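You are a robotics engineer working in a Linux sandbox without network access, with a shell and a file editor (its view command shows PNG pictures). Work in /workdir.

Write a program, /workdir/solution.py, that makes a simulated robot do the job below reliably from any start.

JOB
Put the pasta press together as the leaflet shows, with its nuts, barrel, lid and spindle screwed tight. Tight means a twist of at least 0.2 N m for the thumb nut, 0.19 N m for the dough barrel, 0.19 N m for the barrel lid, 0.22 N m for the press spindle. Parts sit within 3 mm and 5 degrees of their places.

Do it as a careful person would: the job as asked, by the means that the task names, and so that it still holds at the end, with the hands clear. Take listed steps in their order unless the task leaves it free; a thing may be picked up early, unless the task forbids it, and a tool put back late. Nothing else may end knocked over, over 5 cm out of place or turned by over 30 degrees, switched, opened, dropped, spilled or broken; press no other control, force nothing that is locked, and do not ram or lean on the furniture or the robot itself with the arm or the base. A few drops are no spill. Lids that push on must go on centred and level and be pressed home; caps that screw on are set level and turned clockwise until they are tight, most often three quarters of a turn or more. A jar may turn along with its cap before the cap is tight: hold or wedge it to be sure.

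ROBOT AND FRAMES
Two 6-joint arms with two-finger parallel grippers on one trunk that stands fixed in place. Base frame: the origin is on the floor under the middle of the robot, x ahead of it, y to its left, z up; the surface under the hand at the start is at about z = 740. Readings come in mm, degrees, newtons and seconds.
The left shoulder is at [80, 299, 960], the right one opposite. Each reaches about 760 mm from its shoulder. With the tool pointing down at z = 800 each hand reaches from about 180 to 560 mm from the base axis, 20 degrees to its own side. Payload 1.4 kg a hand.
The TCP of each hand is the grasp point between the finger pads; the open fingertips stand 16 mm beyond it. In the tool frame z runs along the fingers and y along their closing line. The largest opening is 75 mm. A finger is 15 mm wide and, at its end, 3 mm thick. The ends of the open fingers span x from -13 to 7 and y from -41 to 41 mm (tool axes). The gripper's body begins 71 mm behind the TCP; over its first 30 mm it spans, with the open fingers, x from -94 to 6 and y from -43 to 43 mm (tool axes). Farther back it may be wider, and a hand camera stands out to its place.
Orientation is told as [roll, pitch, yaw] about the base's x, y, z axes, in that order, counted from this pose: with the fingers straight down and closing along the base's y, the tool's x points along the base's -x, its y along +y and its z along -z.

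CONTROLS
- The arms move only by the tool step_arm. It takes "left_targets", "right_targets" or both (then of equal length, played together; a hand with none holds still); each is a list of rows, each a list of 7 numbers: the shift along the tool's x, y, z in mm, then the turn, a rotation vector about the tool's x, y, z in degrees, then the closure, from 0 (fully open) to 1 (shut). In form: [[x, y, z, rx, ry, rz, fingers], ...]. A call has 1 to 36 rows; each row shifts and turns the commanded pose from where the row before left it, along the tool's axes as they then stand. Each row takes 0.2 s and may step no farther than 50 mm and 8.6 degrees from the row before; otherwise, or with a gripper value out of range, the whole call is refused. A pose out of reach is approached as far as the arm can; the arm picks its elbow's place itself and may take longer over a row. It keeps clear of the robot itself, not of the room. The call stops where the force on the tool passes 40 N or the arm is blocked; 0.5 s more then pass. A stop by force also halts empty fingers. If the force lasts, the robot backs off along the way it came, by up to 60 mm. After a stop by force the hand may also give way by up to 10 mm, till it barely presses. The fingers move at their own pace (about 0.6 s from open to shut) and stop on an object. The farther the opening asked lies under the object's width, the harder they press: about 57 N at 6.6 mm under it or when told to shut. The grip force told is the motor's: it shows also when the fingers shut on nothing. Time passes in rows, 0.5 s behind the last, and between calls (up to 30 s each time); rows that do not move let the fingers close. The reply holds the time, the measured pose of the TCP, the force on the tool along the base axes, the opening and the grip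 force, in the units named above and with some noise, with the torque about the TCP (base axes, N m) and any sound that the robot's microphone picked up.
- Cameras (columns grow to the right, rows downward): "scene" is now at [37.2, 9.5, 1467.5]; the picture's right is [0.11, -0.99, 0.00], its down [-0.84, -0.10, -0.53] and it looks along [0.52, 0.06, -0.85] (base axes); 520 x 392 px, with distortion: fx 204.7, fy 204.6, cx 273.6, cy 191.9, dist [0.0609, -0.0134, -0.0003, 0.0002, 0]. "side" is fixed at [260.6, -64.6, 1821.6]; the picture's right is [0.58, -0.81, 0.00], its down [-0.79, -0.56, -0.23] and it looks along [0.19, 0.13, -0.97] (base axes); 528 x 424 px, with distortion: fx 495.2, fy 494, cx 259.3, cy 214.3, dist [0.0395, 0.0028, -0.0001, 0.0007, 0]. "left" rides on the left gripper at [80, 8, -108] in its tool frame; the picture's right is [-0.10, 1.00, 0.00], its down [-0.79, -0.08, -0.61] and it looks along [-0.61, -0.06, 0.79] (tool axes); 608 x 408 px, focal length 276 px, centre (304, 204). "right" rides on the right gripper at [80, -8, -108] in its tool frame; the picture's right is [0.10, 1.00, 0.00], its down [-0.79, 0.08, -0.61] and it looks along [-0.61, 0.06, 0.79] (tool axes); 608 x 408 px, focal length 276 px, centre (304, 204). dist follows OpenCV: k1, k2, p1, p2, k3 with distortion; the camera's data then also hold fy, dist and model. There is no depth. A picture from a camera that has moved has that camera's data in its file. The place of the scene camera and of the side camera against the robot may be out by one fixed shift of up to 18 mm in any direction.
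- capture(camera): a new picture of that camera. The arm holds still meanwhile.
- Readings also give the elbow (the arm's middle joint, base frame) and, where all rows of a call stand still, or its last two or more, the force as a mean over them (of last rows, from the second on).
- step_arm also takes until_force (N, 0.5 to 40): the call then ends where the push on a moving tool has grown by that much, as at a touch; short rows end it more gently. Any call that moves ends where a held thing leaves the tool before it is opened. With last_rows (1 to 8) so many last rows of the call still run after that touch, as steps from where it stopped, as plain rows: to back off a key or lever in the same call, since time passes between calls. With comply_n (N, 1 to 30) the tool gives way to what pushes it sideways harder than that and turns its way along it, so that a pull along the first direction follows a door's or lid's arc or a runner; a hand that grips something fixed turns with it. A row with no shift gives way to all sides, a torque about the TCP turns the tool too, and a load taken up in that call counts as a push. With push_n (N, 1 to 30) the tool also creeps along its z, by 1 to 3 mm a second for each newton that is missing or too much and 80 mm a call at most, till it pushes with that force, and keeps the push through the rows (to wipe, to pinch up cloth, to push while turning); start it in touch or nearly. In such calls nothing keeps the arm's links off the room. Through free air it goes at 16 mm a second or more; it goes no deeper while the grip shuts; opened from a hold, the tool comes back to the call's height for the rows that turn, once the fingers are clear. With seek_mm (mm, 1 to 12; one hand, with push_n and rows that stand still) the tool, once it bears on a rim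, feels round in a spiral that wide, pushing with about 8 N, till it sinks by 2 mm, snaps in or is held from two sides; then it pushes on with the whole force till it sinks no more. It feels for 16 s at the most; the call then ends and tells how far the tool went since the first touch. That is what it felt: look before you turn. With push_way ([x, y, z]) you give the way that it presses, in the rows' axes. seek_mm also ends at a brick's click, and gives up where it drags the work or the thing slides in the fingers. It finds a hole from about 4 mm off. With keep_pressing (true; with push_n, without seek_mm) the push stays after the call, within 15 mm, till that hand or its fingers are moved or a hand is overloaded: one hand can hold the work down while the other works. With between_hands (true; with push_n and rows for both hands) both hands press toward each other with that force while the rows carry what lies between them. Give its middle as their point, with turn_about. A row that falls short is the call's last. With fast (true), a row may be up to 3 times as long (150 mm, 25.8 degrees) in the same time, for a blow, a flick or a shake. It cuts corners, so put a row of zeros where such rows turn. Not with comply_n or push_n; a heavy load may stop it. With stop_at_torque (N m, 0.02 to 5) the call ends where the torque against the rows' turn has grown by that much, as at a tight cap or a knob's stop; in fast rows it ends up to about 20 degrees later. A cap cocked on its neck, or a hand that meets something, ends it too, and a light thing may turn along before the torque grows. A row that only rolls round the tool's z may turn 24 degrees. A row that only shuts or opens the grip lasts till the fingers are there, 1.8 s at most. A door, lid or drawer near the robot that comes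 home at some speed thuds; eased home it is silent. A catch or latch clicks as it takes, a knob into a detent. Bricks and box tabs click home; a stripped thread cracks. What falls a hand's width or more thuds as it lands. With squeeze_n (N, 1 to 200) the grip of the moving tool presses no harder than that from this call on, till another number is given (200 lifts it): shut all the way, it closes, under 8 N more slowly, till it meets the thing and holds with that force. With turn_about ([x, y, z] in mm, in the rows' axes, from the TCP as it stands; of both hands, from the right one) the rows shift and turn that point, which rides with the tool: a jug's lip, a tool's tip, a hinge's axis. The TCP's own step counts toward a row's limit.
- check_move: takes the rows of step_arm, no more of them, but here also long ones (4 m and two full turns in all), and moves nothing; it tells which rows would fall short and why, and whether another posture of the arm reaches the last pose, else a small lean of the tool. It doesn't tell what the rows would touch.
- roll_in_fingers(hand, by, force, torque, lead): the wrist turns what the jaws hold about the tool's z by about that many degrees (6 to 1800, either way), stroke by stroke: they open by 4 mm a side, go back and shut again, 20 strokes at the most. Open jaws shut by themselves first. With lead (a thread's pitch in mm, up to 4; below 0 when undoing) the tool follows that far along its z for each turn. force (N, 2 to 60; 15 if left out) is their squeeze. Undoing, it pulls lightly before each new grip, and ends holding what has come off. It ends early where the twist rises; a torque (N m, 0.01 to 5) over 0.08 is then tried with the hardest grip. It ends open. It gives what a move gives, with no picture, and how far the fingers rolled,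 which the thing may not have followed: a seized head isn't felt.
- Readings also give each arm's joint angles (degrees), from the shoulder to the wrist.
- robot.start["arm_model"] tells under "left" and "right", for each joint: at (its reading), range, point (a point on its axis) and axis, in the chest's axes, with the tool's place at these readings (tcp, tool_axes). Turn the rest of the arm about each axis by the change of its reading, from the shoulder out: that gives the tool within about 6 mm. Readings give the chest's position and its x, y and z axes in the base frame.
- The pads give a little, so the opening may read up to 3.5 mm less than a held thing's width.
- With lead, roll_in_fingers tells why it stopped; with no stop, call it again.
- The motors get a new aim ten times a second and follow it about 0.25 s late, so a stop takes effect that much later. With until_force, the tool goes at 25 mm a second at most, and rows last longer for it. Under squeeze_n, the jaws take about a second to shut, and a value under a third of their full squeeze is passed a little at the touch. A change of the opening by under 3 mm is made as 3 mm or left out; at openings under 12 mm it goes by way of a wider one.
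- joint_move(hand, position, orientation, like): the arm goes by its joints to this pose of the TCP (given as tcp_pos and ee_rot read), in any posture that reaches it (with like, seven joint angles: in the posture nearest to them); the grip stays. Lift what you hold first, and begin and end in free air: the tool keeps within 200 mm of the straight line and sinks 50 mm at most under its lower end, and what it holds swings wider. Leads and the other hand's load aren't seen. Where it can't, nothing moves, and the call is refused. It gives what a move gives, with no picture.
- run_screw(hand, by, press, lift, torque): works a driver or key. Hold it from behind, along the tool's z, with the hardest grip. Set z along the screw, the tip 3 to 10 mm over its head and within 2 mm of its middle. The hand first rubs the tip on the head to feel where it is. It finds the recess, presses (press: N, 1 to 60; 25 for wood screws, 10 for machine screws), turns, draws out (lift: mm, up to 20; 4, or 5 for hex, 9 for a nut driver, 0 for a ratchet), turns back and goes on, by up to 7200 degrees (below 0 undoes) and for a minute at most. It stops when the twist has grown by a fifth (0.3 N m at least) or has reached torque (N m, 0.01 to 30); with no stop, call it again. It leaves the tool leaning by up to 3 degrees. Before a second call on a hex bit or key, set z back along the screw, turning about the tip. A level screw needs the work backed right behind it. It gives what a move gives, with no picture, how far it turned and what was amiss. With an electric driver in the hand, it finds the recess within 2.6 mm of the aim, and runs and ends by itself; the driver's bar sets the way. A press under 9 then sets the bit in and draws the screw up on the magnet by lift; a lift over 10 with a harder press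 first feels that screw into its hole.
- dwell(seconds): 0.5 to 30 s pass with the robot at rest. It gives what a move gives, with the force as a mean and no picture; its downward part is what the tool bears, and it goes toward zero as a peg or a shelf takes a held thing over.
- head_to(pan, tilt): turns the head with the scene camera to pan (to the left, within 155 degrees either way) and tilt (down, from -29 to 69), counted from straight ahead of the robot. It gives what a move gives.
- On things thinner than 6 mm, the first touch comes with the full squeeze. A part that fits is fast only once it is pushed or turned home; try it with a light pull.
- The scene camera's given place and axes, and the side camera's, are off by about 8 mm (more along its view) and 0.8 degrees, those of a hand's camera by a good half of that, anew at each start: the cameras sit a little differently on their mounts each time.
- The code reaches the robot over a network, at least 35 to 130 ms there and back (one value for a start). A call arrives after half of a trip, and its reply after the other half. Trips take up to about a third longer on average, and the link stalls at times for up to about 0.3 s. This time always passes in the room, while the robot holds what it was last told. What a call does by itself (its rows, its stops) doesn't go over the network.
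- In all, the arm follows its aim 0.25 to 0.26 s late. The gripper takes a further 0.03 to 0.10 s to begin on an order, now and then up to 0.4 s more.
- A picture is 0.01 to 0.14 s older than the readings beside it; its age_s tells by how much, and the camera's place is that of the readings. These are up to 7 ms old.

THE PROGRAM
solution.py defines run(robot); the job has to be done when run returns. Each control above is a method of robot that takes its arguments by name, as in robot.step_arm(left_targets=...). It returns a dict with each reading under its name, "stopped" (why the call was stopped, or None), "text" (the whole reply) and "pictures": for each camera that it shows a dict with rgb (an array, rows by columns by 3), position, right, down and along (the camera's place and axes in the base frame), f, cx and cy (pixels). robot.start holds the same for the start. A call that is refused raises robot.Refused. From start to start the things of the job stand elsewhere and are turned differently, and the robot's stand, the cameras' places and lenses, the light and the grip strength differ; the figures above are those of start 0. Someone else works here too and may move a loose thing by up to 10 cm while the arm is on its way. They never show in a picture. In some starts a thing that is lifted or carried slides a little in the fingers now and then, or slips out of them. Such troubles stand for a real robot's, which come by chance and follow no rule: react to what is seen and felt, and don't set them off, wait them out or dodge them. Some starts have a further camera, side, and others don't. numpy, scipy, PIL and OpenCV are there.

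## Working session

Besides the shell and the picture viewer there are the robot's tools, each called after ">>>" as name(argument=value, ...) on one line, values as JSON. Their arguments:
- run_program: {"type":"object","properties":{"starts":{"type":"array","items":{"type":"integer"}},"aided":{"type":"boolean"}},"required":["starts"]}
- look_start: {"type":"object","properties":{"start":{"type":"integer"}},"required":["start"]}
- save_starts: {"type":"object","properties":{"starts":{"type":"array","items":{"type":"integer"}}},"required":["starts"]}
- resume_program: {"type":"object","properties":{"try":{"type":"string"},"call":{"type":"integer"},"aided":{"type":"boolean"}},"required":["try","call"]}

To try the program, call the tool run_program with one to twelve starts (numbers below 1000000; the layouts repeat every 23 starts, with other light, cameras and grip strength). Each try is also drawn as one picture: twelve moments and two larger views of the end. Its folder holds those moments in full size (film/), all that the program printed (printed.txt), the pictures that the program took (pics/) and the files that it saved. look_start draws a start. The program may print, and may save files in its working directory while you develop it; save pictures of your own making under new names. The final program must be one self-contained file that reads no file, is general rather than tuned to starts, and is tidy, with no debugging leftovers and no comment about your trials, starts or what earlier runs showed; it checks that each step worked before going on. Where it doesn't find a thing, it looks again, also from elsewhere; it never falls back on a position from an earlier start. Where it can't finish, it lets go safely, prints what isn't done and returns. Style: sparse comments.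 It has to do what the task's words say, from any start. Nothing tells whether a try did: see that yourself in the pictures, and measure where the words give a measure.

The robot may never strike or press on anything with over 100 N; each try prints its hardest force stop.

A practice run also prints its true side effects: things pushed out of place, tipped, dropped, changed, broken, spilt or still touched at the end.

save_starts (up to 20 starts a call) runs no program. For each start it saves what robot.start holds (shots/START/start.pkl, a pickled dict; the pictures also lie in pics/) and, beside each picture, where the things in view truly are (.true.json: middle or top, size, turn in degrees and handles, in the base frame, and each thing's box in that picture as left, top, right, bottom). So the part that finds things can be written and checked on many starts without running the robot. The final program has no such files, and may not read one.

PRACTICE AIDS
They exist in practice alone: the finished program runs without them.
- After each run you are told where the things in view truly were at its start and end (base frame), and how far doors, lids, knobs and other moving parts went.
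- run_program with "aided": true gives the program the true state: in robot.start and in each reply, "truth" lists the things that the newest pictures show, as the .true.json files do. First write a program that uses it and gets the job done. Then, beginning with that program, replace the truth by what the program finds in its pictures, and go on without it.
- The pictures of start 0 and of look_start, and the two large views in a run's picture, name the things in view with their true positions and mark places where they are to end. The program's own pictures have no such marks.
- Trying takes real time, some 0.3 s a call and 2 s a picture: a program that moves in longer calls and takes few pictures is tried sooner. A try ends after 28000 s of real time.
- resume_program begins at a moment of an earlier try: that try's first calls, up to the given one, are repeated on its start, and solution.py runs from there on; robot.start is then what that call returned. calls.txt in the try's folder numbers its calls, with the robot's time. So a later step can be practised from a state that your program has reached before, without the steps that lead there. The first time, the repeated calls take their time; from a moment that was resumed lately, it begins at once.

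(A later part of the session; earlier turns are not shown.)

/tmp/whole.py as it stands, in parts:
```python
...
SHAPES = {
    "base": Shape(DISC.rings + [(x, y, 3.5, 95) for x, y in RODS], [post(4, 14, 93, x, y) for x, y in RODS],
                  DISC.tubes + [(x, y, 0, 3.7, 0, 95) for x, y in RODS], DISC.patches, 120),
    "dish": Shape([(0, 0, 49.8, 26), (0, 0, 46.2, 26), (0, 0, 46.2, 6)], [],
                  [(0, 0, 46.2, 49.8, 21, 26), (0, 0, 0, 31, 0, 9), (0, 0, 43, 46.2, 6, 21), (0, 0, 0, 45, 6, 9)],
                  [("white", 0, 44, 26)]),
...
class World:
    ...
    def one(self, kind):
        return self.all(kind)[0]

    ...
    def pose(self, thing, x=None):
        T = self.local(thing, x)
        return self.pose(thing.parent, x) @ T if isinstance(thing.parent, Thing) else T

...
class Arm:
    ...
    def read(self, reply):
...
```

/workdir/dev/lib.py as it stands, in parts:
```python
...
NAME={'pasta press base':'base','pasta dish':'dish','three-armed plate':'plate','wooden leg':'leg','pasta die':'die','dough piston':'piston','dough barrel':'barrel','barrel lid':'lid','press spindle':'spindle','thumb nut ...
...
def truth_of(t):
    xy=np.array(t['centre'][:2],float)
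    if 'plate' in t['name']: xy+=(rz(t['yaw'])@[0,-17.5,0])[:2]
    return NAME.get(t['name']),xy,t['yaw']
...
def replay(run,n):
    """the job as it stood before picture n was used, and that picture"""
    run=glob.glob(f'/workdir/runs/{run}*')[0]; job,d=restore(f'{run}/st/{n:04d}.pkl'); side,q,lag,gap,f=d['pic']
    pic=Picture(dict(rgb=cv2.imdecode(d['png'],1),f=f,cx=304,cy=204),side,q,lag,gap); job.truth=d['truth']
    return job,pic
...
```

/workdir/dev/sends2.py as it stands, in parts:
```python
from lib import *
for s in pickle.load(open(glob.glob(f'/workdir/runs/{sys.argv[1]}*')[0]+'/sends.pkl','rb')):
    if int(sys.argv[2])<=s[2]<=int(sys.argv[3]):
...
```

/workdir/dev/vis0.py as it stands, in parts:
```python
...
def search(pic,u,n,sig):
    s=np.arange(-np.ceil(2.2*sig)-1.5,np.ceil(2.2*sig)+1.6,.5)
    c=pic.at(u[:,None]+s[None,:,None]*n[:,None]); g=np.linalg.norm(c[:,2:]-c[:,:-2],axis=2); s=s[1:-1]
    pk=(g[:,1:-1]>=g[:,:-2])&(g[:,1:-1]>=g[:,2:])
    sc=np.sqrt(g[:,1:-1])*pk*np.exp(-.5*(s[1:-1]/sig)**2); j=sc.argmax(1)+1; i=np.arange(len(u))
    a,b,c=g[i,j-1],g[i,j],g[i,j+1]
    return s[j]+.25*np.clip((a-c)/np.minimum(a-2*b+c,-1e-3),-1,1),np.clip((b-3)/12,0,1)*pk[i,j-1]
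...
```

>>> run_program(starts=[0,2,3,5,7,8,10,12,15,19,21,22], aided=true)

```text
start 0: the program ran to its end; ended at 2125 s after 1490 calls; force stops 0; side effects: none; picture: runs/034_start0/film.png
truly, at the start (base frame, mm): pasta press base middle [519.0, 35.0, 787.0], turned 95.0 degrees; pasta dish middle [489.0, 215.0, 753.0], turned -42.0 degrees; three-armed plate middle [621.0, -182.0, 749.0], turned -90.0 degrees; wooden leg middle [403.0, -51.0, 770.0], turned -82.0 degrees; wooden leg middle [661.0, 99.0, 770.0], turned 109.0 degrees; wooden leg middle [477.0, -94.0, 770.0], turned -2.0 degrees; pasta die middle [377.0, 368.0, 749.0], turned 38.0 degrees; dough piston middle [640.0, 167.0, 761.0], turned -167.0 degrees; dough barrel middle [324.0, 207.0, 778.0], turned -172.0 degrees; barrel lid middle [516.0, 426.0, 751.0], turned -76.0 degrees; press spindle middle [410.0, -117.0, 767.0], turned -87.0 degrees; thumb nut middle [321.0, -63.0, 747.0], turned 126.0 degrees; thumb nut middle [273.0, -3.0, 747.0], turned -128.0 degrees; thumb nut middle [414.0, -239.0, 747.0], turned -38.0 degrees; spindle holder middle [525.0, -315.0, 755.0], turned -90.0 degrees; small reamer cone middle [565.0, -495.0, 760.0], turned -90.0 degrees
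truly, at the end (base frame, mm): pasta press base middle [282.0, 9.0, 787.0], turned 11.0 degrees; pasta dish middle [282.0, 9.0, 767.0], turned -115.0 degrees; three-armed plate middle [298.0, 4.0, 823.0], turned -109.0 degrees; wooden leg middle [233.0, -34.0, 784.0], turned -136.0 degrees; wooden leg middle [270.0, 74.0, 784.0], turned 10.0 degrees; wooden leg middle [345.0, -12.0, 784.0], turned -20.0 degrees; pasta die middle [282.0, 10.0, 831.0], turned -62.0 degrees; dough piston middle [283.0, 10.0, 861.0], turned 119.0 degrees; dough barrel middle [283.0, 9.0, 861.0], turned 180.0 degrees; barrel lid middle [283.0, 9.0, 900.0], turned -65.0 degrees; press spindle middle [283.0, 9.0, 912.0], turned -93.0 degrees; thumb nut middle [269.0, 74.0, 829.0], turned 152.0 degrees; thumb nut middle [345.0, -12.0, 829.0], turned -120.0 degrees; thumb nut middle [233.0, -35.0, 829.0], turned 8.0 degrees; fine juice sieve middle [500.0, -635.0, 753.0], turned -90.0 degrees; small reamer cone middle [565.0, -495.0, 760.0], turned -90.0 degrees
Setback: the base does not come to its site
The pasta press is put together.

start 2: the program ran to its end; ended at 1936 s after 1315 calls; force stops 0; side effects: none; picture: runs/034_start2/film.png
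truly, at the start (base frame, mm): pasta press base middle [528.0, -167.0, 787.0], turned 11.0 degrees; pasta dish middle [308.0, 30.0, 753.0], turned 72.0 degrees; three-armed plate middle [294.0, -202.0, 749.0], turned 95.0 degrees; wooden leg middle [548.0, -369.0, 770.0], turned -125.0 degrees; wooden leg middle [471.0, -338.0, 770.0], turned 147.0 degrees; wooden leg middle [350.0, -333.0, 770.0], turned -47.0 degrees; pasta die middle [386.0, 243.0, 749.0], turned -108.0 degrees; dough piston middle [419.0, 159.0, 761.0], turned 94.0 degrees; dough barrel middle [645.0, 119.0, 778.0], turned -67.0 degrees; barrel lid middle [323.0, 151.0, 751.0], turned 152.0 degrees; press spindle middle [613.0, -572.0, 767.0], turned 149.0 degrees; thumb nut middle [618.0, -321.0, 747.0], turned 115.0 degrees; thumb nut middle [484.0, -408.0, 747.0], turned -177.0 degrees; thumb nut middle [681.0, -299.0, 747.0], turned 46.0 degrees; spindle holder middle [525.0, -465.0, 755.0], turned -90.0 degrees; small reamer cone middle [565.0, -645.0, 760.0], turned -90.0 degrees
truly, at the end (base frame, mm): pasta press base middle [283.0, -21.0, 787.0], turned -100.0 degrees; pasta dish middle [283.0, -21.0, 767.0], turned 46.0 degrees; three-armed plate middle [278.0, -6.0, 823.0], turned 19.0 degrees; wooden leg middle [261.0, 40.0, 784.0], turned -87.0 degrees; wooden leg middle [348.0, -34.0, 784.0], turned 166.0 degrees; wooden leg middle [240.0, -72.0, 784.0], turned -26.0 degrees; pasta die middle [283.0, -22.0, 831.0], turned 179.0 degrees; dough piston middle [284.0, -23.0, 861.0], turned 30.0 degrees; dough barrel middle [283.0, -22.0, 861.0], turned -66.0 degrees; barrel lid middle [283.0, -22.0, 900.0], turned 166.0 degrees; press spindle middle [283.0, -22.0, 912.0],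 turned -152.0 degrees; thumb nut middle [240.0, -72.0, 829.0], turned 174.0 degrees; thumb nut middle [261.0, 41.0, 829.0], turned -68.0 degrees; thumb nut middle [348.0, -33.0, 829.0], turned 106.0 degrees; spindle holder middle [525.0, -465.0, 755.0], turned -90.0 degrees; small reamer cone middle [565.0, -645.0, 760.0], turned -90.0 degrees
Setback: the base is not where it was
Setback: the spindle is not where it was
Setback: the spindle is not where it was
Setback: the spindle is not where it was
Setback: the spindle is not where it was
Setback: the spindle does not go in
The pasta press is put together.

start 3: the program ran to its end; ended at 1645 s after 1023 calls; force stops 0; side effects: none; picture: runs/034_start3/film.png
truly, at the start (base frame, mm): pasta press base middle [638.0, -174.0, 787.0], turned 175.0 degrees; pasta dish middle [377.0, -145.0, 753.0], turned 109.0 degrees; three-armed plate middle [693.0, -384.0, 749.0], turned -97.0 degrees; wooden leg middle [486.0, -146.0, 770.0], turned 9.0 degrees; wooden leg middle [524.0, -600.0, 770.0], turned 126.0 degrees; wooden leg middle [512.0, -291.0, 770.0], turned 137.0 degrees; pasta die middle [511.0, 127.0, 749.0], turned -72.0 degrees; dough piston middle [534.0, -14.0, 761.0], turned -88.0 degrees; dough barrel middle [445.0, 38.0, 778.0], turned -27.0 degrees; barrel lid middle [598.0, 85.0, 751.0], turned 168.0 degrees; press spindle middle [341.0, -405.0, 767.0], turned 49.0 degrees; thumb nut middle [529.0, -351.0, 747.0], turned -166.0 degrees; thumb nut middle [477.0, -203.0, 747.0], turned 161.0 degrees; thumb nut middle [502.0, -479.0, 747.0], turned 25.0 degrees; spindle holder middle [575.0, -515.0, 755.0], turned -90.0 degrees
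truly, at the end (base frame, mm): pasta press base middle [297.0, -35.0, 787.0], turned -139.0 degrees; pasta dish middle [296.0, -35.0, 767.0], turned 146.0 degrees; three-armed plate middle [302.0, -19.0, 823.0], turned -19.0 degrees; wooden leg middle [318.0, 27.0, 784.0], turned 41.0 degrees; wooden leg middle [340.0, -85.0, 784.0], turned -128.0 degrees; wooden leg middle [232.0, -48.0, 784.0], turned -168.0 degrees; pasta die middle [297.0, -34.0, 831.0], turned -82.0 degrees; dough piston middle [297.0, -35.0, 861.0], turned -71.0 degrees; dough barrel middle [297.0, -35.0, 861.0], turned 38.0 degrees; barrel lid middle [297.0, -35.0, 900.0], turned -110.0 degrees; press spindle middle [297.0, -35.0, 912.0], turned 59.0 degrees; thumb nut middle [318.0, 27.0, 829.0], turned -121.0 degrees; thumb nut middle [340.0, -85.0, 829.0], turned -133.0 degrees; thumb nut middle [232.0, -48.0, 829.0], turned 84.0 degrees; spindle holder middle [575.0, -515.0, 755.0], turned -90.0 degrees
Setback: the nut is not where it was
The pasta press is put together.

start 5: the program ran to its end; ended at 1930 s after 1161 calls; force stops 0; side effects: none; picture: runs/034_start5/film.png
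truly, at the start (base frame, mm): pasta press base middle [520.0, -18.0, 787.0], turned -89.0 degrees; pasta dish middle [522.0, 347.0, 753.0], turned 10.0 degrees; three-armed plate middle [646.0, -216.0, 749.0], turned -86.0 degrees; wooden leg middle [345.0, -135.0, 770.0], turned -58.0 degrees; wooden leg middle [495.0, -211.0, 770.0], turned -118.0 degrees; wooden leg middle [537.0, -143.0, 770.0], turned -24.0 degrees; pasta die middle [408.0, 126.0, 749.0], turned 35.0 degrees; dough piston middle [658.0, 56.0, 761.0], turned 170.0 degrees; dough barrel middle [528.0, 226.0, 778.0], turned -5.0 degrees; barrel lid middle [661.0, 302.0, 751.0], turned 166.0 degrees; press spindle middle [388.0, -368.0, 767.0], turned 114.0 degrees; thumb nut middle [421.0, -464.0, 747.0], turned -34.0 degrees; thumb nut middle [380.0, -206.0, 747.0], turned -32.0 degrees; thumb nut middle [439.0, -169.0, 747.0], turned 22.0 degrees; spindle holder middle [525.0, -365.0, 755.0], turned -90.0 degrees; small reamer cone middle [565.0, -545.0, 760.0], turned -90.0 degrees
truly, at the end (base frame, mm): pasta press base middle [294.0, -22.0, 787.0], turned -56.0 degrees; pasta dish middle [294.0, -21.0, 767.0], turned -85.0 degrees; three-armed plate middle [308.0, -13.0, 823.0], turned -57.0 degrees; wooden leg middle [298.0, -87.0, 784.0], turned -59.0 degrees; wooden leg middle [348.0, 15.0, 784.0], turned -82.0 degrees; wooden leg middle [235.0, 7.0, 784.0], turned 6.0 degrees; pasta die middle [294.0, -22.0, 831.0], turned -5.0 degrees; dough piston middle [294.0, -23.0, 861.0], turned 140.0 degrees; dough barrel middle [294.0, -22.0, 861.0], turned 80.0 degrees; barrel lid middle [294.0, -22.0, 900.0], turned -177.0 degrees; press spindle middle [424.0, -321.0, 767.0], turned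 152.0 degrees; thumb nut middle [349.0, 15.0, 829.0], turned 97.0 degrees; thumb nut middle [235.0, 7.0, 829.0], turned 41.0 degrees; thumb nut middle [298.0, -88.0, 829.0], turned 89.0 degrees; spindle holder middle [525.0, -365.0, 755.0], turned -90.0 degrees; fine juice sieve middle [500.0, -685.0, 753.0], turned -90.0 degrees
Setback: the nut is not where it was
Setback: the die is not where it was
Setback: the spindle is not where it was
Setback: the spindle is not where it was
Setback: a spindle was not found
Setback: a spindle was not found
Setback: a spindle was not found
Setback: a spindle was not found
Setback: a spindle was not found
Stopping: too many setbacks
Not done: spindle

start 7: the program ran to its end; ended at 1780 s after 1163 calls; force stops 0; side effects: none; picture: runs/034_start7/film.png
truly, at the start (base frame, mm): pasta press base middle [520.0, 70.0, 787.0], turned -90.0 degrees; pasta dish middle [353.0, 65.0, 753.0], turned -85.0 degrees; three-armed plate middle [552.0, -142.0, 749.0], turned -87.0 degrees; wooden leg middle [647.0, -34.0, 770.0], turned 94.0 degrees; wooden leg middle [470.0, -342.0, 770.0], turned -16.0 degrees; wooden leg middle [698.0, -205.0, 770.0], turned 152.0 degrees; pasta die middle [350.0, 269.0, 749.0], turned -176.0 degrees; dough piston middle [444.0, 203.0, 761.0], turned 62.0 degrees; dough barrel middle [633.0, 249.0, 778.0], turned 140.0 degrees; barrel lid middle [566.0, 353.0, 751.0], turned -148.0 degrees; press spindle middle [271.0, -105.0, 767.0], turned 128.0 degrees; thumb nut middle [380.0, -108.0, 747.0], turned 176.0 degrees; thumb nut middle [292.0, -280.0, 747.0], turned -134.0 degrees; thumb nut middle [678.0, -276.0, 747.0], turned -42.0 degrees; fine juice sieve middle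 [500.0, -585.0, 753.0], turned -90.0 degrees; small reamer cone middle [565.0, -445.0, 760.0], turned -90.0 degrees
truly, at the end (base frame, mm): pasta press base middle [303.0, 18.0, 787.0], turned 16.0 degrees; pasta dish middle [302.0, 19.0, 767.0], turned -98.0 degrees; three-armed plate middle [319.0, 14.0, 823.0], turned -104.0 degrees; wooden leg middle [367.0, 1.0, 784.0], turned 114.0 degrees; wooden leg middle [257.0, -30.0, 784.0], turned 42.0 degrees; wooden leg middle [284.0, 81.0, 784.0], turned -158.0 degrees; pasta die middle [303.0, 18.0, 831.0], turned 139.0 degrees; dough piston middle [303.0, 18.0, 861.0], turned 26.0 degrees; dough barrel middle [303.0, 18.0, 861.0], turned 157.0 degrees; barrel lid middle [303.0, 18.0, 900.0], turned 130.0 degrees; press spindle middle [303.0, 18.0, 912.0], turned 142.0 degrees; thumb nut middle [367.0, 2.0, 829.0], turned -113.0 degrees; thumb nut middle [285.0, 81.0, 829.0], turned -36.0 degrees; thumb nut middle [257.0, -30.0, 829.0], turned 54.0 degrees; fine juice sieve middle [500.0, -585.0, 753.0], turned -90.0 degrees; small reamer cone middle [565.0, -445.0, 760.0], turned -90.0 degrees
Setback: the base is not where it was
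Setback: the barrel is not where it was
The pasta press is put together.

start 8: the program ran to its end; ended at 2079 s after 1948 calls; force stops 0; side effects: none; picture: runs/034_start8/film.png
truly, at the start (base frame, mm): pasta press base middle [524.0, 17.0, 787.0], turned -97.0 degrees; pasta dish middle [563.0, 195.0, 753.0], turned -77.0 degrees; three-armed plate middle [669.0, -167.0, 749.0], turned -91.0 degrees; wooden leg middle [532.0, -178.0, 770.0], turned -55.0 degrees; wooden leg middle [353.0, -47.0, 770.0], turned -172.0 degrees; wooden leg middle [305.0, -102.0, 770.0], turned 97.0 degrees; pasta die middle [709.0, 197.0, 749.0], turned 11.0 degrees; dough piston middle [411.0, 196.0, 761.0], turned -15.0 degrees; dough barrel middle [697.0, 91.0, 778.0], turned 22.0 degrees; barrel lid middle [569.0, 321.0, 751.0], turned -44.0 degrees; press spindle middle [793.0, -281.0, 767.0], turned -89.0 degrees; thumb nut middle [534.0, -115.0, 747.0], turned 156.0 degrees; thumb nut middle [492.0, -284.0, 747.0], turned -57.0 degrees; thumb nut middle [387.0, -322.0, 747.0], turned -81.0 degrees; spindle holder middle [575.0, -315.0, 755.0], turned -90.0 degrees; fine juice sieve middle [550.0, -635.0, 753.0], turned -90.0 degrees
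truly, at the end (base frame, mm): pasta press base middle [285.0, 8.0, 787.0], turned 167.0 degrees; pasta dish middle [563.0, 195.0, 753.0], turned -77.0 degrees; three-armed plate middle [669.0, -167.0, 749.0], turned -91.0 degrees; wooden leg middle [532.0, -178.0, 770.0], turned -55.0 degrees; wooden leg middle [363.0, -173.0, 770.0], turned 168.0 degrees; wooden leg middle [305.0, -102.0, 770.0], turned 97.0 degrees; pasta die middle [709.0, 197.0, 749.0], turned 11.0 degrees; dough piston middle [411.0, 196.0, 761.0], turned -15.0 degrees; dough barrel middle [697.0, 91.0, 778.0], turned 22.0 degrees; barrel lid middle [569.0, 321.0, 751.0], turned -44.0 degrees; press spindle middle [793.0, -281.0, 767.0], turned -89.0 degrees; thumb nut middle [534.0, -115.0, 747.0], turned 156.0 degrees; thumb nut middle [492.0, -284.0, 747.0], turned -57.0 degrees; thumb nut middle [387.0, -322.0, 747.0], turned -81.0 degrees; fine juice sieve middle [550.0, -635.0, 753.0], turned -90.0 degrees
Setback: the base does not come to its site
Setback: the base does not come to its site
Setback: the base does not come to its site
Setback: the base does not come to its site
Setback: the base does not come to its site
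Setback: the base does not come to its site
Setback: the base does not come to its site
Stopping: too many setbacks
Not done: dish, leg, leg, leg, plate, nut, nut, nut, die, barrel, piston, lid, spindle

start 10: the program ran to its end; ended at 2119 s after 1427 calls; force stops 0; side effects: none; picture: runs/034_start10/film.png
truly, at the start (base frame, mm): pasta press base middle [597.0, 64.0, 787.0], turned 95.0 degrees; pasta dish middle [311.0, 190.0, 753.0], turned -89.0 degrees; three-armed plate middle [647.0, -162.0, 749.0], turned -104.0 degrees; wooden leg middle [447.0, -228.0, 770.0], turned 176.0 degrees; wooden leg middle [715.0, 76.0, 770.0], turned -17.0 degrees; wooden leg middle [462.0, 89.0, 770.0], turned -61.0 degrees; pasta die middle [523.0, 190.0, 749.0], turned -179.0 degrees; dough piston middle [473.0, 268.0, 761.0], turned 129.0 degrees; dough barrel middle [529.0, 409.0, 778.0], turned -106.0 degrees; barrel lid middle [673.0, 295.0, 751.0], turned -128.0 degrees; press spindle middle [721.0, -325.0, 767.0], turned -56.0 degrees; thumb nut middle [546.0, -391.0, 747.0], turned -2.0 degrees; thumb nut middle [468.0, -69.0, 747.0], turned -14.0 degrees; thumb nut middle [524.0, -176.0, 747.0], turned 98.0 degrees; spindle holder middle [575.0, -315.0, 755.0], turned -90.0 degrees; fine juice sieve middle [550.0, -635.0, 753.0], turned -90.0 degrees
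truly, at the end (base frame, mm): pasta press base middle [302.0, 25.0, 787.0], turned 117.0 degrees; pasta dish middle [302.0, 26.0, 767.0], turned -113.0 degrees; three-armed plate middle [316.0, 16.0, 823.0], turned -123.0 degrees; wooden leg middle [243.0, -5.0, 784.0], turned -145.0 degrees; wooden leg middle [305.0, 92.0, 784.0], turned -73.0 degrees; wooden leg middle [357.0, -10.0, 784.0], turned -89.0 degrees; pasta die middle [302.0, 25.0, 834.0], turned 53.0 degrees; dough piston middle [301.0, 25.0, 870.0], turned 84.0 degrees; dough barrel middle [302.0, 25.0, 864.0], turned -111.0 degrees; barrel lid middle [469.0, 294.0, 751.0], turned -127.0 degrees; press spindle middle [721.0, -325.0, 767.0], turned -56.0 degrees; thumb nut middle [243.0, -5.0, 829.0], turned -170.0 degrees; thumb nut middle [357.0, -10.0, 829.0], turned 51.0 degrees; thumb nut middle [305.0, 91.0, 829.0], turned 87.0 degrees; fine juice sieve middle [550.0, -635.0, 753.0], turned -90.0 degrees
Setback: the dish is not where it was
Setback: the plate is not between the fingers
Setback: the plate is not between the fingers
Setback: the plate is not between the fingers
Setback: the plate is not between the fingers
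Setback: the plate is not between the fingers
Setback: the right arm was stopped: stopped in row 8 (right hand): the held thing left the tool; the commanded pose is now the measured one
Setback: the barrel does not sit right
Setback: the barrel does not sit right
Setback: the piston does not sit right
Setback: there is no way to put the piston in
Setback: there is no way to put the piston in
Setback: there is no way to put the piston in
Setback: there is no way to put the piston in
Setback: there is no way to put the piston in
Setback: there is no way to put the piston in
Stopping: too many setbacks
Not done: piston, lid, spindle

start 12: the program ran to its end; ended at 1641 s after 1065 calls; force stops 0; side effects: none; picture: runs/034_start12/film.png
truly, at the start (base frame, mm): pasta press base middle [407.0, 25.0, 787.0], turned 178.0 degrees; pasta dish middle [540.0, 246.0, 753.0], turned 117.0 degrees; three-armed plate middle [568.0, -215.0, 749.0], turned -159.0 degrees; wooden leg middle [442.0, -464.0, 770.0], turned -123.0 degrees; wooden leg middle [661.0, 90.0, 770.0], turned -102.0 degrees; wooden leg middle [637.0, -78.0, 770.0], turned -91.0 degrees; pasta die middle [476.0, 363.0, 749.0], turned -56.0 degrees; dough piston middle [581.0, 52.0, 761.0], turned 100.0 degrees; dough barrel middle [407.0, 208.0, 778.0], turned -10.0 degrees; barrel lid middle [674.0, 223.0, 751.0], turned 41.0 degrees; press spindle middle [415.0, -373.0, 767.0], turned -170.0 degrees; thumb nut middle [449.0, -223.0, 747.0], turned -92.0 degrees; thumb nut middle [441.0, -289.0, 747.0], turned -128.0 degrees; thumb nut middle [608.0, -354.0, 747.0], turned 142.0 degrees; spindle holder middle [525.0, -365.0, 755.0], turned -90.0 degrees; small reamer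 cone middle [565.0, -545.0, 760.0], turned -90.0 degrees
truly, at the end (base frame, mm): pasta press base middle [288.0, 30.0, 787.0], turned -132.0 degrees; pasta dish middle [287.0, 31.0, 767.0], turned 48.0 degrees; three-armed plate middle [300.0, 19.0, 823.0], turned -132.0 degrees; wooden leg middle [302.0, 95.0, 784.0], turned -44.0 degrees; wooden leg middle [225.0, 10.0, 784.0], turned -169.0 degrees; wooden leg middle [337.0, -14.0, 784.0], turned -67.0 degrees; pasta die middle [287.0, 31.0, 831.0], turned -115.0 degrees; dough piston middle [288.0, 30.0, 861.0], turned 76.0 degrees; dough barrel middle [288.0, 31.0, 861.0], turned 25.0 degrees; barrel lid middle [288.0, 31.0, 900.0], turned 71.0 degrees; press spindle middle [288.0, 31.0, 912.0], turned -114.0 degrees; thumb nut middle [225.0, 10.0, 829.0], turned 1.0 degrees; thumb nut middle [337.0, -14.0, 829.0], turned -41.0 degrees; thumb nut middle [302.0, 95.0, 829.0], turned -111.0 degrees; spindle holder middle [525.0, -365.0, 755.0], turned -90.0 degrees; fine juice sieve middle [500.0, -685.0, 753.0], turned -90.0 degrees
Setback: the nut is not where it was
The pasta press is put together.

start 15: the program ran to its end; ended at 1781 s after 1092 calls; force stops 0; side effects: none; picture: runs/034_start15/film.png
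truly, at the start (base frame, mm): pasta press base middle [570.0, -80.0, 787.0], turned -90.0 degrees; pasta dish middle [461.0, 258.0, 753.0], turned -94.0 degrees; three-armed plate middle [680.0, -257.0, 749.0], turned -99.0 degrees; wooden leg middle [482.0, -216.0, 770.0], turned -81.0 degrees; wooden leg middle [705.0, 40.0, 770.0], turned -11.0 degrees; wooden leg middle [438.0, -338.0, 770.0], turned 24.0 degrees; pasta die middle [418.0, 98.0, 749.0], turned -140.0 degrees; dough piston middle [428.0, -35.0, 761.0], turned 108.0 degrees; dough barrel middle [612.0, 83.0, 778.0], turned -9.0 degrees; barrel lid middle [712.0, 176.0, 751.0], turned 105.0 degrees; press spindle middle [507.0, -286.0, 767.0], turned 59.0 degrees; thumb nut middle [540.0, 72.0, 747.0], turned -125.0 degrees; thumb nut middle [401.0, -107.0, 747.0], turned 17.0 degrees; thumb nut middle [326.0, -49.0, 747.0], turned 148.0 degrees
truly, at the end (base frame, mm): pasta press base middle [294.0, -28.0, 787.0], turned -51.0 degrees; pasta dish middle [294.0, -27.0, 767.0], turned -143.0 degrees; three-armed plate middle [307.0, -17.0, 823.0], turned -51.0 degrees; wooden leg middle [345.0, 13.0, 784.0], turned -45.0 degrees; wooden leg middle [232.0, -4.0, 784.0], turned -99.0 degrees; wooden leg middle [304.0, -94.0, 784.0], turned 73.0 degrees; pasta die middle [293.0, -27.0, 831.0], turned -166.0 degrees; dough piston middle [294.0, -27.0, 861.0], turned 122.0 degrees; dough barrel middle [294.0, -28.0, 861.0], turned 76.0 degrees; barrel lid middle [294.0, -28.0, 900.0], turned 95.0 degrees; press spindle middle [294.0, -28.0, 912.0], turned 61.0 degrees; thumb nut middle [232.0, -4.0, 829.0], turned -63.0 degrees; thumb nut middle [304.0, -93.0, 829.0], turned 76.0 degrees; thumb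 nut middle [345.0, 14.0, 829.0], turned -171.0 degrees; spindle holder middle [575.0, -415.0, 755.0], turned -90.0 degrees
Setback: the nut is not where it was
Setback: the nut is not where it was
The pasta press is put together.

start 19: the program ran to its end; ended at 1562 s after 934 calls; force stops 0; side effects: none; picture: runs/034_start19/film.png
truly, at the start (base frame, mm): pasta press base middle [507.0, -34.0, 787.0], turned 84.0 degrees; pasta dish middle [593.0, 144.0, 753.0], turned -93.0 degrees; three-armed plate middle [570.0, -281.0, 749.0], turned -110.0 degrees; wooden leg middle [389.0, -347.0, 770.0], turned -156.0 degrees; wooden leg middle [552.0, -515.0, 770.0], turned -94.0 degrees; wooden leg middle [649.0, 42.0, 770.0], turned -17.0 degrees; pasta die middle [349.0, -94.0, 749.0], turned 7.0 degrees; dough piston middle [310.0, 16.0, 761.0], turned -126.0 degrees; dough barrel middle [487.0, 212.0, 778.0], turned 7.0 degrees; barrel lid middle [433.0, 327.0, 751.0], turned -47.0 degrees; press spindle middle [335.0, -369.0, 767.0], turned 84.0 degrees; thumb nut middle [352.0, -187.0, 747.0], turned 2.0 degrees; thumb nut middle [449.0, -356.0, 747.0], turned -79.0 degrees; thumb nut middle [335.0, -443.0, 747.0], turned 172.0 degrees; spindle holder middle [525.0, -415.0, 755.0], turned -90.0 degrees
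truly, at the end (base frame, mm): pasta press base middle [296.0, -37.0, 787.0], turned 52.0 degrees; pasta dish middle [295.0, -37.0, 767.0], turned -145.0 degrees; three-armed plate middle [311.0, -31.0, 823.0], turned -68.0 degrees; wooden leg middle [357.0, -12.0, 784.0], turned -103.0 degrees; wooden leg middle [286.0, -102.0, 784.0], turned -30.0 degrees; wooden leg middle [244.0, 4.0, 784.0], turned -79.0 degrees; pasta die middle [296.0, -37.0, 831.0], turned 19.0 degrees; dough piston middle [296.0, -36.0, 861.0], turned -129.0 degrees; dough barrel middle [296.0, -37.0, 861.0], turned 13.0 degrees; barrel lid middle [296.0, -37.0, 900.0], turned -37.0 degrees; press spindle middle [296.0, -37.0, 912.0], turned -142.0 degrees; thumb nut middle [243.0, 4.0, 829.0], turned 84.0 degrees; thumb nut middle [287.0, -102.0, 829.0], turned 14.0 degrees; thumb nut middle [357.0, -12.0, 829.0], turned -62.0 degrees; spindle holder middle [525.0, -415.0, 755.0], turned -90.0 degrees; small reamer cone middle [565.0, -595.0, 760.0], turned -90.0 degrees
The pasta press is put together.

start 21: the program ran to its end; ended at 1667 s after 1001 calls; force stops 0; side effects: none; picture: runs/034_start21/film.png
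truly, at the start (base frame, mm): pasta press base middle [678.0, -1.0, 787.0], turned 91.0 degrees; pasta dish middle [363.0, -96.0, 753.0], turned 61.0 degrees; three-armed plate middle [645.0, -237.0, 749.0], turned 172.0 degrees; wooden leg middle [502.0, -291.0, 770.0], turned -52.0 degrees; wooden leg middle [541.0, 94.0, 770.0], turned 172.0 degrees; wooden leg middle [493.0, -410.0, 770.0], turned 35.0 degrees; pasta die middle [481.0, 124.0, 749.0], turned -117.0 degrees; dough piston middle [471.0, -29.0, 761.0], turned 176.0 degrees; dough barrel middle [405.0, 214.0, 778.0], turned 0.0 degrees; barrel lid middle [688.0, 242.0, 751.0], turned 26.0 degrees; press spindle middle [515.0, -174.0, 767.0], turned 173.0 degrees; thumb nut middle [614.0, 127.0, 747.0], turned -89.0 degrees; thumb nut middle [524.0, -225.0, 747.0], turned -57.0 degrees; thumb nut middle [709.0, -418.0, 747.0], turned 146.0 degrees; spindle holder middle [575.0, -365.0, 755.0], turned -90.0 degrees; small reamer cone middle [615.0, -545.0, 760.0], turned -90.0 degrees
truly, at the end (base frame, mm): pasta press base middle [300.0, -32.0, 787.0], turned 119.0 degrees; pasta dish middle [300.0, -33.0, 767.0], turned 66.0 degrees; three-armed plate middle [315.0, -41.0, 823.0], turned -121.0 degrees; wooden leg middle [242.0, -64.0, 784.0], turned 0.0 degrees; wooden leg middle [357.0, -66.0, 784.0], turned 143.0 degrees; wooden leg middle [301.0, 33.0, 784.0], turned 116.0 degrees; pasta die middle [301.0, -32.0, 831.0], turned -149.0 degrees; dough piston middle [300.0, -33.0, 861.0], turned -169.0 degrees; dough barrel middle [301.0, -32.0, 861.0], turned 11.0 degrees; barrel lid middle [301.0, -32.0, 900.0], turned 36.0 degrees; press spindle middle [301.0, -32.0, 912.0], turned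 -129.0 degrees; thumb nut middle [242.0, -64.0, 829.0], turned -110.0 degrees; thumb nut middle [356.0, -66.0, 829.0], turned 75.0 degrees; thumb nut middle [301.0, 34.0, 829.0], turned -161.0 degrees; spindle holder middle [575.0, -365.0, 755.0], turned -90.0 degrees; fine juice sieve middle [550.0, -685.0, 753.0], turned -90.0 degrees
The pasta press is put together.

start 22: the program ran to its end; ended at 1610 s after 954 calls; force stops 0; side effects: none; picture: runs/034_start22/film.png
truly, at the start (base frame, mm): pasta press base middle [539.0, -76.0, 787.0], turned -92.0 degrees; pasta dish middle [316.0, -33.0, 753.0], turned -101.0 degrees; three-armed plate middle [637.0, -274.0, 749.0], turned -87.0 degrees; wooden leg middle [441.0, -238.0, 770.0], turned -36.0 degrees; wooden leg middle [668.0, -134.0, 770.0], turned -50.0 degrees; wooden leg middle [425.0, -287.0, 770.0], turned -123.0 degrees; pasta die middle [466.0, 201.0, 749.0], turned 49.0 degrees; dough piston middle [651.0, 231.0, 761.0], turned 140.0 degrees; dough barrel middle [605.0, 74.0, 778.0], turned -165.0 degrees; barrel lid middle [433.0, 80.0, 751.0], turned -4.0 degrees; press spindle middle [444.0, -363.0, 767.0], turned 134.0 degrees; thumb nut middle [679.0, 27.0, 747.0], turned 6.0 degrees; thumb nut middle [373.0, -198.0, 747.0], turned 27.0 degrees; thumb nut middle [292.0, -424.0, 747.0], turned 92.0 degrees; spindle holder middle [525.0, -415.0, 755.0], turned -90.0 degrees
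truly, at the end (base frame, mm): pasta press base middle [298.0, -30.0, 787.0], turned 150.0 degrees; pasta dish middle [297.0, -29.0, 767.0], turned -120.0 degrees; three-armed plate middle [314.0, -30.0, 823.0], turned -90.0 degrees; wooden leg middle [265.0, -88.0, 784.0], turned -12.0 degrees; wooden leg middle [264.0, 28.0, 784.0], turned 5.0 degrees; wooden leg middle [364.0, -30.0, 784.0], turned -83.0 degrees; pasta die middle [297.0, -30.0, 831.0], turned 7.0 degrees; dough piston middle [297.0, -30.0, 861.0], turned 92.0 degrees; dough barrel middle [297.0, -30.0, 861.0], turned -82.0 degrees; barrel lid middle [297.0, -30.0, 900.0], turned 43.0 degrees; press spindle middle [297.0, -30.0, 912.0], turned -144.0 degrees; thumb nut middle [265.0, -87.0, 829.0], turned -75.0 degrees; thumb nut middle [364.0, -29.0, 829.0], turned 108.0 degrees; thumb nut middle [265.0, 27.0, 829.0], turned -141.0 degrees; spindle holder middle [525.0, -415.0, 755.0], turned -90.0 degrees; small reamer cone middle [565.0, -595.0, 760.0], turned -90.0 degrees
Setback: the base is not where it was
The pasta press is put together.
```

```bash
cd /workdir/runs; cp ../solution.py ../dev/solution_034.py; cp -r ../dev/src ../dev/src_bak2; grep -hE "SOUND|STOPPED" 034_start*/out.txt | cut -d' ' -f3- | sed 's/[0-9.]\+/N/g' | sort | uniq -c | sort -rn | head; echo; grep -E "tighten|CHECK s|stroke|back" 034_start19/out.txt | tail -14 | cut -c1-190; echo; grep -E "SITE|HAUL|hauled|base now" 034_start8/out.txt | head -16 | sed 's/hold=Hold([^)]*)//' | cut -c1-190
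```

```text
    504 STOPPED step_arm stopped in row N (right hand): the torque grew by the amount asked; the commanded pose is now the measured one
    196 STOPPED step_arm stopped in row N (left hand): the torque grew by the amount asked; the commanded pose is now the measured one
      1 STOPPED step_arm stopped in row N (right hand): the held thing left the tool; the commanded pose is now the measured one
      1 SOUND heard: thud

1512s #911 stroke [-0.68  1.61 50.36] 77.91 [-0.37 -1.41  0.46 -0.66 -0.74  1.47] [-0.14  0.08  0.1 ] 25.3
1517s #912 back 10 3.03 [0.38 1.97 3.18] -87.55
1523s #914 stroke [ 0.4   1.2  49.81] 77.13 [-0.18 -1.66  0.8  -0.8  -0.54  2.26] [ 0.15 -0.14  0.14] 25.3
1528s #915 back 11 2.28 [0.16 0.51 1.06] -87.75
1531s #917 stroke [-0.11  0.05 51.14] 0.84 [ 0.02  0.08 -0.15  0.16  0.    0.72] [-0.2  -0.07  0.09] 25.3
1532s #918 tighten 3 [-0.31 -1.58  0.84 -1.33 -0.11  1.62] [-0.06 -0.04  0.15] 25.3
1533s #919 tighten 5 [-0.36  0.88  0.07  1.01 -1.03  1.37] [ 0.05 -0.07  0.13] 25.3
1534s #920 tighten 7 [-0.38 -1.71  1.04 -1.45 -0.12  1.45] [ 0.04 -0.01  0.14] 25.3
1537s #921 stroke [ 0.1   1.07 50.93] 77.07 [-0.32 -1.4   0.95 -1.01 -0.9   2.32] [ 0.02 -0.19  0.11] 25.3
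1542s #922 back 12 1.54 [ 1.81 -0.38  0.14] -88.19
1548s #925 stroke [-2.32 -0.32 49.56] 21.49 [-0.01  0.02 -0.05  0.03 -0.   -0.01] [-0.06 -0.04 -0.03] 25.5
1549s #926 tighten 3 [-0.4  -1.78  1.21 -1.41 -0.08  3.25] [-0.11  0.09  0.47] 25.5
1550s #927 tighten 5 [-0.55 -1.64  1.04 -1.15 -1.11  4.3 ] [-0.24  0.09  0.66] 25.5
1554s #931 CHECK spindle 0.65 [ -0.15   0.13 141.81] 0.81 truth (296,-37 z145-200 yaw-142 tilt0) (296,-37 z0-95 yaw52 tilt0)

71s #47 SITE [290.  20.] ['leg']
122s #64 HAUL 2.84 right Grip(yaw=70.97801236726521, tilt=15, ) [483.66 -34.52 740.61] [304.17  14.62 740.61]
151s #87 hauled [308.07  17.84 795.23] [303.27  11.99 795.12] [ 3.37 -0.72  1.97  6.71 -6.71  2.96] [13.9  1.5  0.1]
156s #91 base now 0.48 [376.16  -3.25] -50.85 (375,-5 z0-95 yaw-170 tilt0)
156s #92 HAUL 1.51 left Grip(yaw=-20.78918193742264, tilt=5, ) [312.45  18.74 740.03] [255.93  31.7  740.03]
186s #109 hauled [246.68  33.95 794.96] [254.43  32.27 794.91] [-1.65 -0.08  1.56 11.65  9.17 -0.73] [ 9.8 -2.2 -2.2]
190s #113 base now 0.43 [312.51  10.55] -47.72 (310,9 z0-95 yaw-171 tilt0)
190s #114 HAUL 0.06 right Grip(yaw=46.03081362043779, tilt=5, ) [320.3  -54.6  740.06] [281.93 -45.5  740.06]
214s #127 hauled [265.48 -62.69 795.56] [280.81 -46.66 794.94] [ 2.57 -0.13  0.22 -4.18 -5.48  1.94] [ 2.8 -6.9 -0.4]
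218s #131 base now 0.53 [279.23  -0.38] -76.92 (281,-1 z0-95 yaw164 tilt0)
218s #132 HAUL 0.02 right Grip(yaw=49.70345305033995, tilt=5, ) [262.97 -62.29 739.96] [275.36 -44.36 739.96]
235s #148 hauled [264.12 -62.36 796.47] [274.33 -45.58 794.85] [  1.08   0.71  -3.17 -12.    -1.     0.08] [ -6.1 -14.8   6.1]
239s #152 base now 0.56 [281.35  -0.61] -76.26 (281,-1 z0-95 yaw164 tilt0)
239s #153 HAUL 0.02 right Grip(yaw=49.6935012847121, tilt=5, ) [262.18 -63.59 740.02] [275.23 -44.33 740.02]
255s #168 hauled [263.97 -63.54 794.03] [274.2  -45.55 794.9 ] [  1.26  -0.98  -3.71 -12.    -0.93   1.46] [ -5.4 -14.4   0.7]
260s #172 base now 0.56 [280.69  -1.27] -76.28 (281,-1 z0-95 yaw164 tilt0)
```

View /workdir/runs/034_start19/film.png

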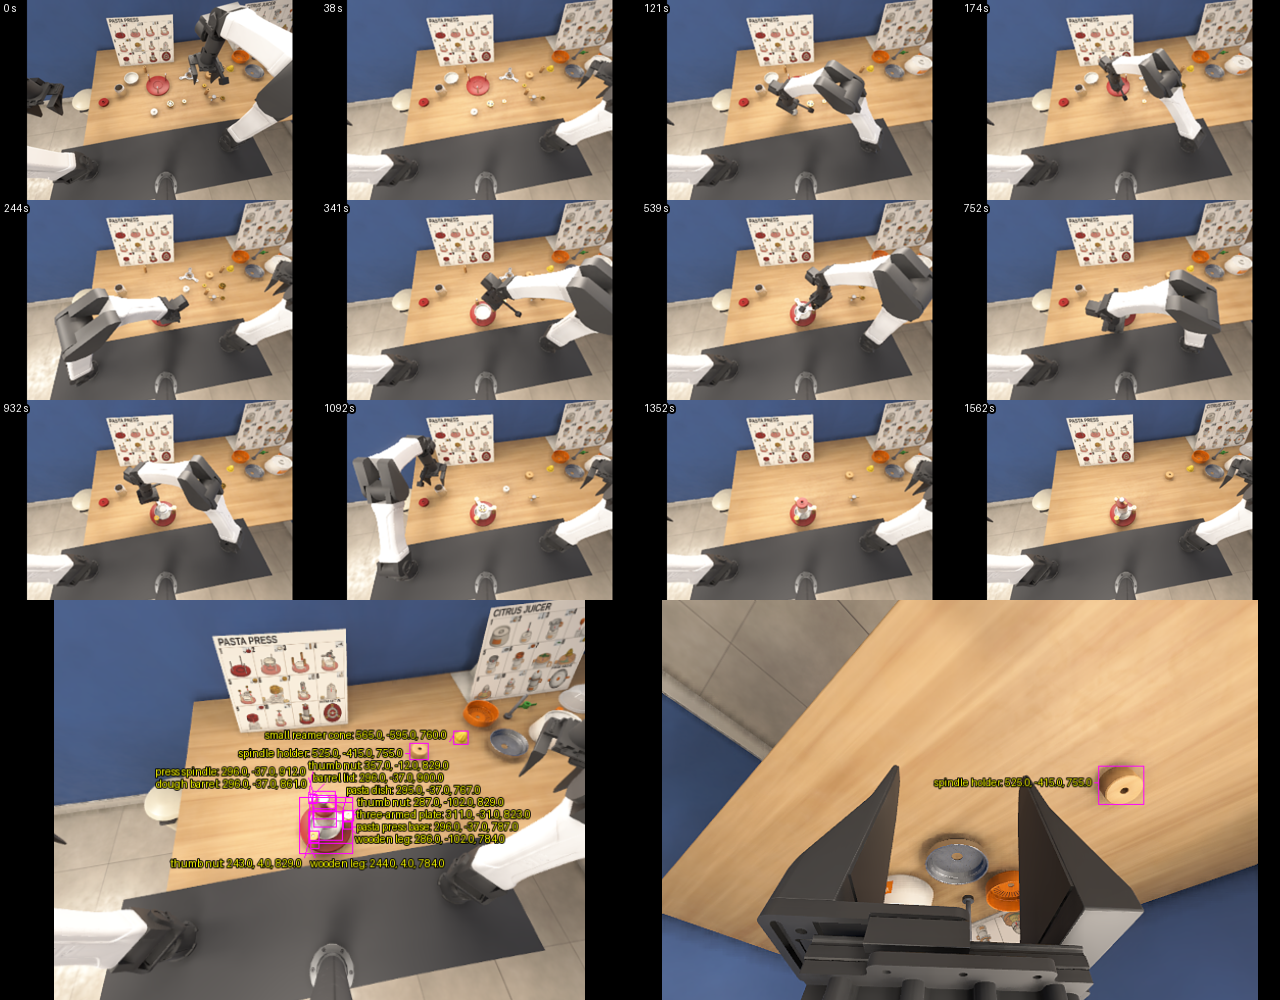

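```bash
cd /workdir/dev; cat > setbacks.py <<'EOF'
from lib import *
import re
for d in sorted(glob.glob(f'/workdir/runs/{sys.argv[1]}*')):
    L=open(d+'/out.txt').read().splitlines(); last=None
    for i,l in enumerate(L):
        if 'SETBACK' in l and l.split('SETBACK')[1]!=last:
            last=l.split('SETBACK')[1]; looks=[x for x in L[:i] if ' look ' in x]; n=int(looks[-1].split()[1][1:])
            kind=next((k for k in SHAPES if ' '+k in last),'base'); step=[x for x in L[:i] if re.search('ASIDE|INSERT|HAUL|peck|back ',x)][-1]
            try:
                job,pic=replay(d.split('/')[-1]+'/',n) if 0 else replay(d.split('/')[-1],n)
                w=job.world; t=job.busy if job.busy and job.busy.kind==kind else w.one(kind); xy=w.pose(t)[:2,3]
                tr=min((truth_of(u)[1] for u in job.truth if NAME.get(u['name'])==kind),key=lambda p:norm(p-xy),default=None)
            except Exception as e: xy=tr=str(e)[:20]
            print(d.split('/')[-1],n,last[:50],'|',' '.join(step.split()[1:5]),'|',[re.findall(kind+r'\*?:(\S+)',x) for x in looks[-3:]],'est',xy,'true',tr)
        elif 'FITTED' in l: last=None
EOF
sed -i "s#run=glob.glob(f'/workdir/runs/{run}\*')\[0\]#run=sorted(glob.glob(f'/workdir/runs/{run}*'))[0]#" lib.py; python setbacks.py 034 | cut -c1-230
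```

```text
034_start0 344  the base does not come to its site | #326 HAUL 0.02 left | [['0.83'], ['0.83'], ['0.88']] est [288.64   6.96] true [282.   6.]
034_start10 157  the dish is not where it was | #155 INSERT dish 0 | [[], ['0.99'], ['0.02']] est [311.4  192.27] true [374. 171.]
034_start10 318  the plate is not between the fingers | #307 INSERT plate 0 | [['0.96'], ['0.93'], ['0.90']] est [ 631.9  -156.98] true [ 630.02 -157.77]
034_start10 590  the right arm was stopped: stopped in row 8 (righ | #570 INSERT nut 0 | [[], [], []] est [295.65  23.91] true [295.  23.]
034_start10 958  the barrel does not sit right | #936 back 0 4.0 | [['0.88'], ['0.92'], ['0.90']] est [295.3   23.94] true [297.  24.]
034_start10 1032  the piston does not sit right | #1025 peck piston (0, | [['0.92'], ['0.91'], ['0.58']] est [298.48  26.11] true [301.  25.]
034_start10 1103  there is no way to put the piston in | #1103 INSERT piston 0 | [[], [], []] est [299.97  25.85] true [301.  25.]
034_start12 250  the nut is not where it was | #248 INSERT nut 1 | [[], [], ['0.00', '0.96']] est [ 441.93 -294.94] true [ 408. -233.]
034_start15 58  the nut is not where it was | #47 ASIDE nut 0.0 | [['0.65', '0.83'], ['0.64', '0.61'], ['0.79', '0.44']] est [324.06 -47.59] true [326. -49.]
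034_start2 124  the base is not where it was | #91 HAUL 2.27 right | [['0.87'], ['0.81'], ['0.20']] est [281.53 -31.43] true [267. -52.]
034_start2 1066  the spindle is not where it was | #1055 peck spindle (0, | [['0.67'], ['0.57'], ['0.44']] est [290.39 -11.51] true [287. -14.]
034_start2 1184  the spindle does not go in | #1185 peck spindle [ | [['0.75'], ['0.76'], ['0.77']] est [13.55  0.71] true [290. -15.]
034_start22 102  the base is not where it was | #100 HAUL 0.14 right | [['0.85'], ['0.59'], ['0.47']] est [320.76 -62.37] true [323. -64.]
034_start3 80  the nut is not where it was | #74 ASIDE nut 0.12 | [[], ['0.90'], ['0.00']] est [ 473.73 -197.31] true [ 429. -140.]
034_start5 254  the nut is not where it was | #252 INSERT nut 0 | [['0.90'], ['0.99'], ['0.00']] est [ 419.66 -465.9 ] true [ 408. -402.]
034_start5 622  the die is not where it was | #616 INSERT die 0 | [['0.38'], ['0.50'], ['0.34']] est [403.3  132.65] true [399. 135.]
034_start5 870  the spindle is not where it was | #866 INSERT spindle 0 | [[], [], ['0.00']] est [ 386.35 -368.11] true [ 424. -321.]
034_start5 979  a spindle was not found | #877 INSERT spindle 0 | [[], [], []] est [ 399.59 -305.67] true [ 424. -321.]
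034_start7 96  the base is not where it was | #67 HAUL 2.31 left | [['0.87'], ['0.79'], ['0.21']] est [328.79  41.61] true [328.  52.]
034_start7 818  the barrel is not where it was | #816 ASIDE barrel 0.51 | [[], [], ['0.21']] est [630.72 252.07] true [591. 286.]
034_start8 325  the base does not come to its site | #306 HAUL 0.02 right | [['0.86'], ['0.85'], ['0.85']] est [282.47   1.48] true [283.   1.]
```

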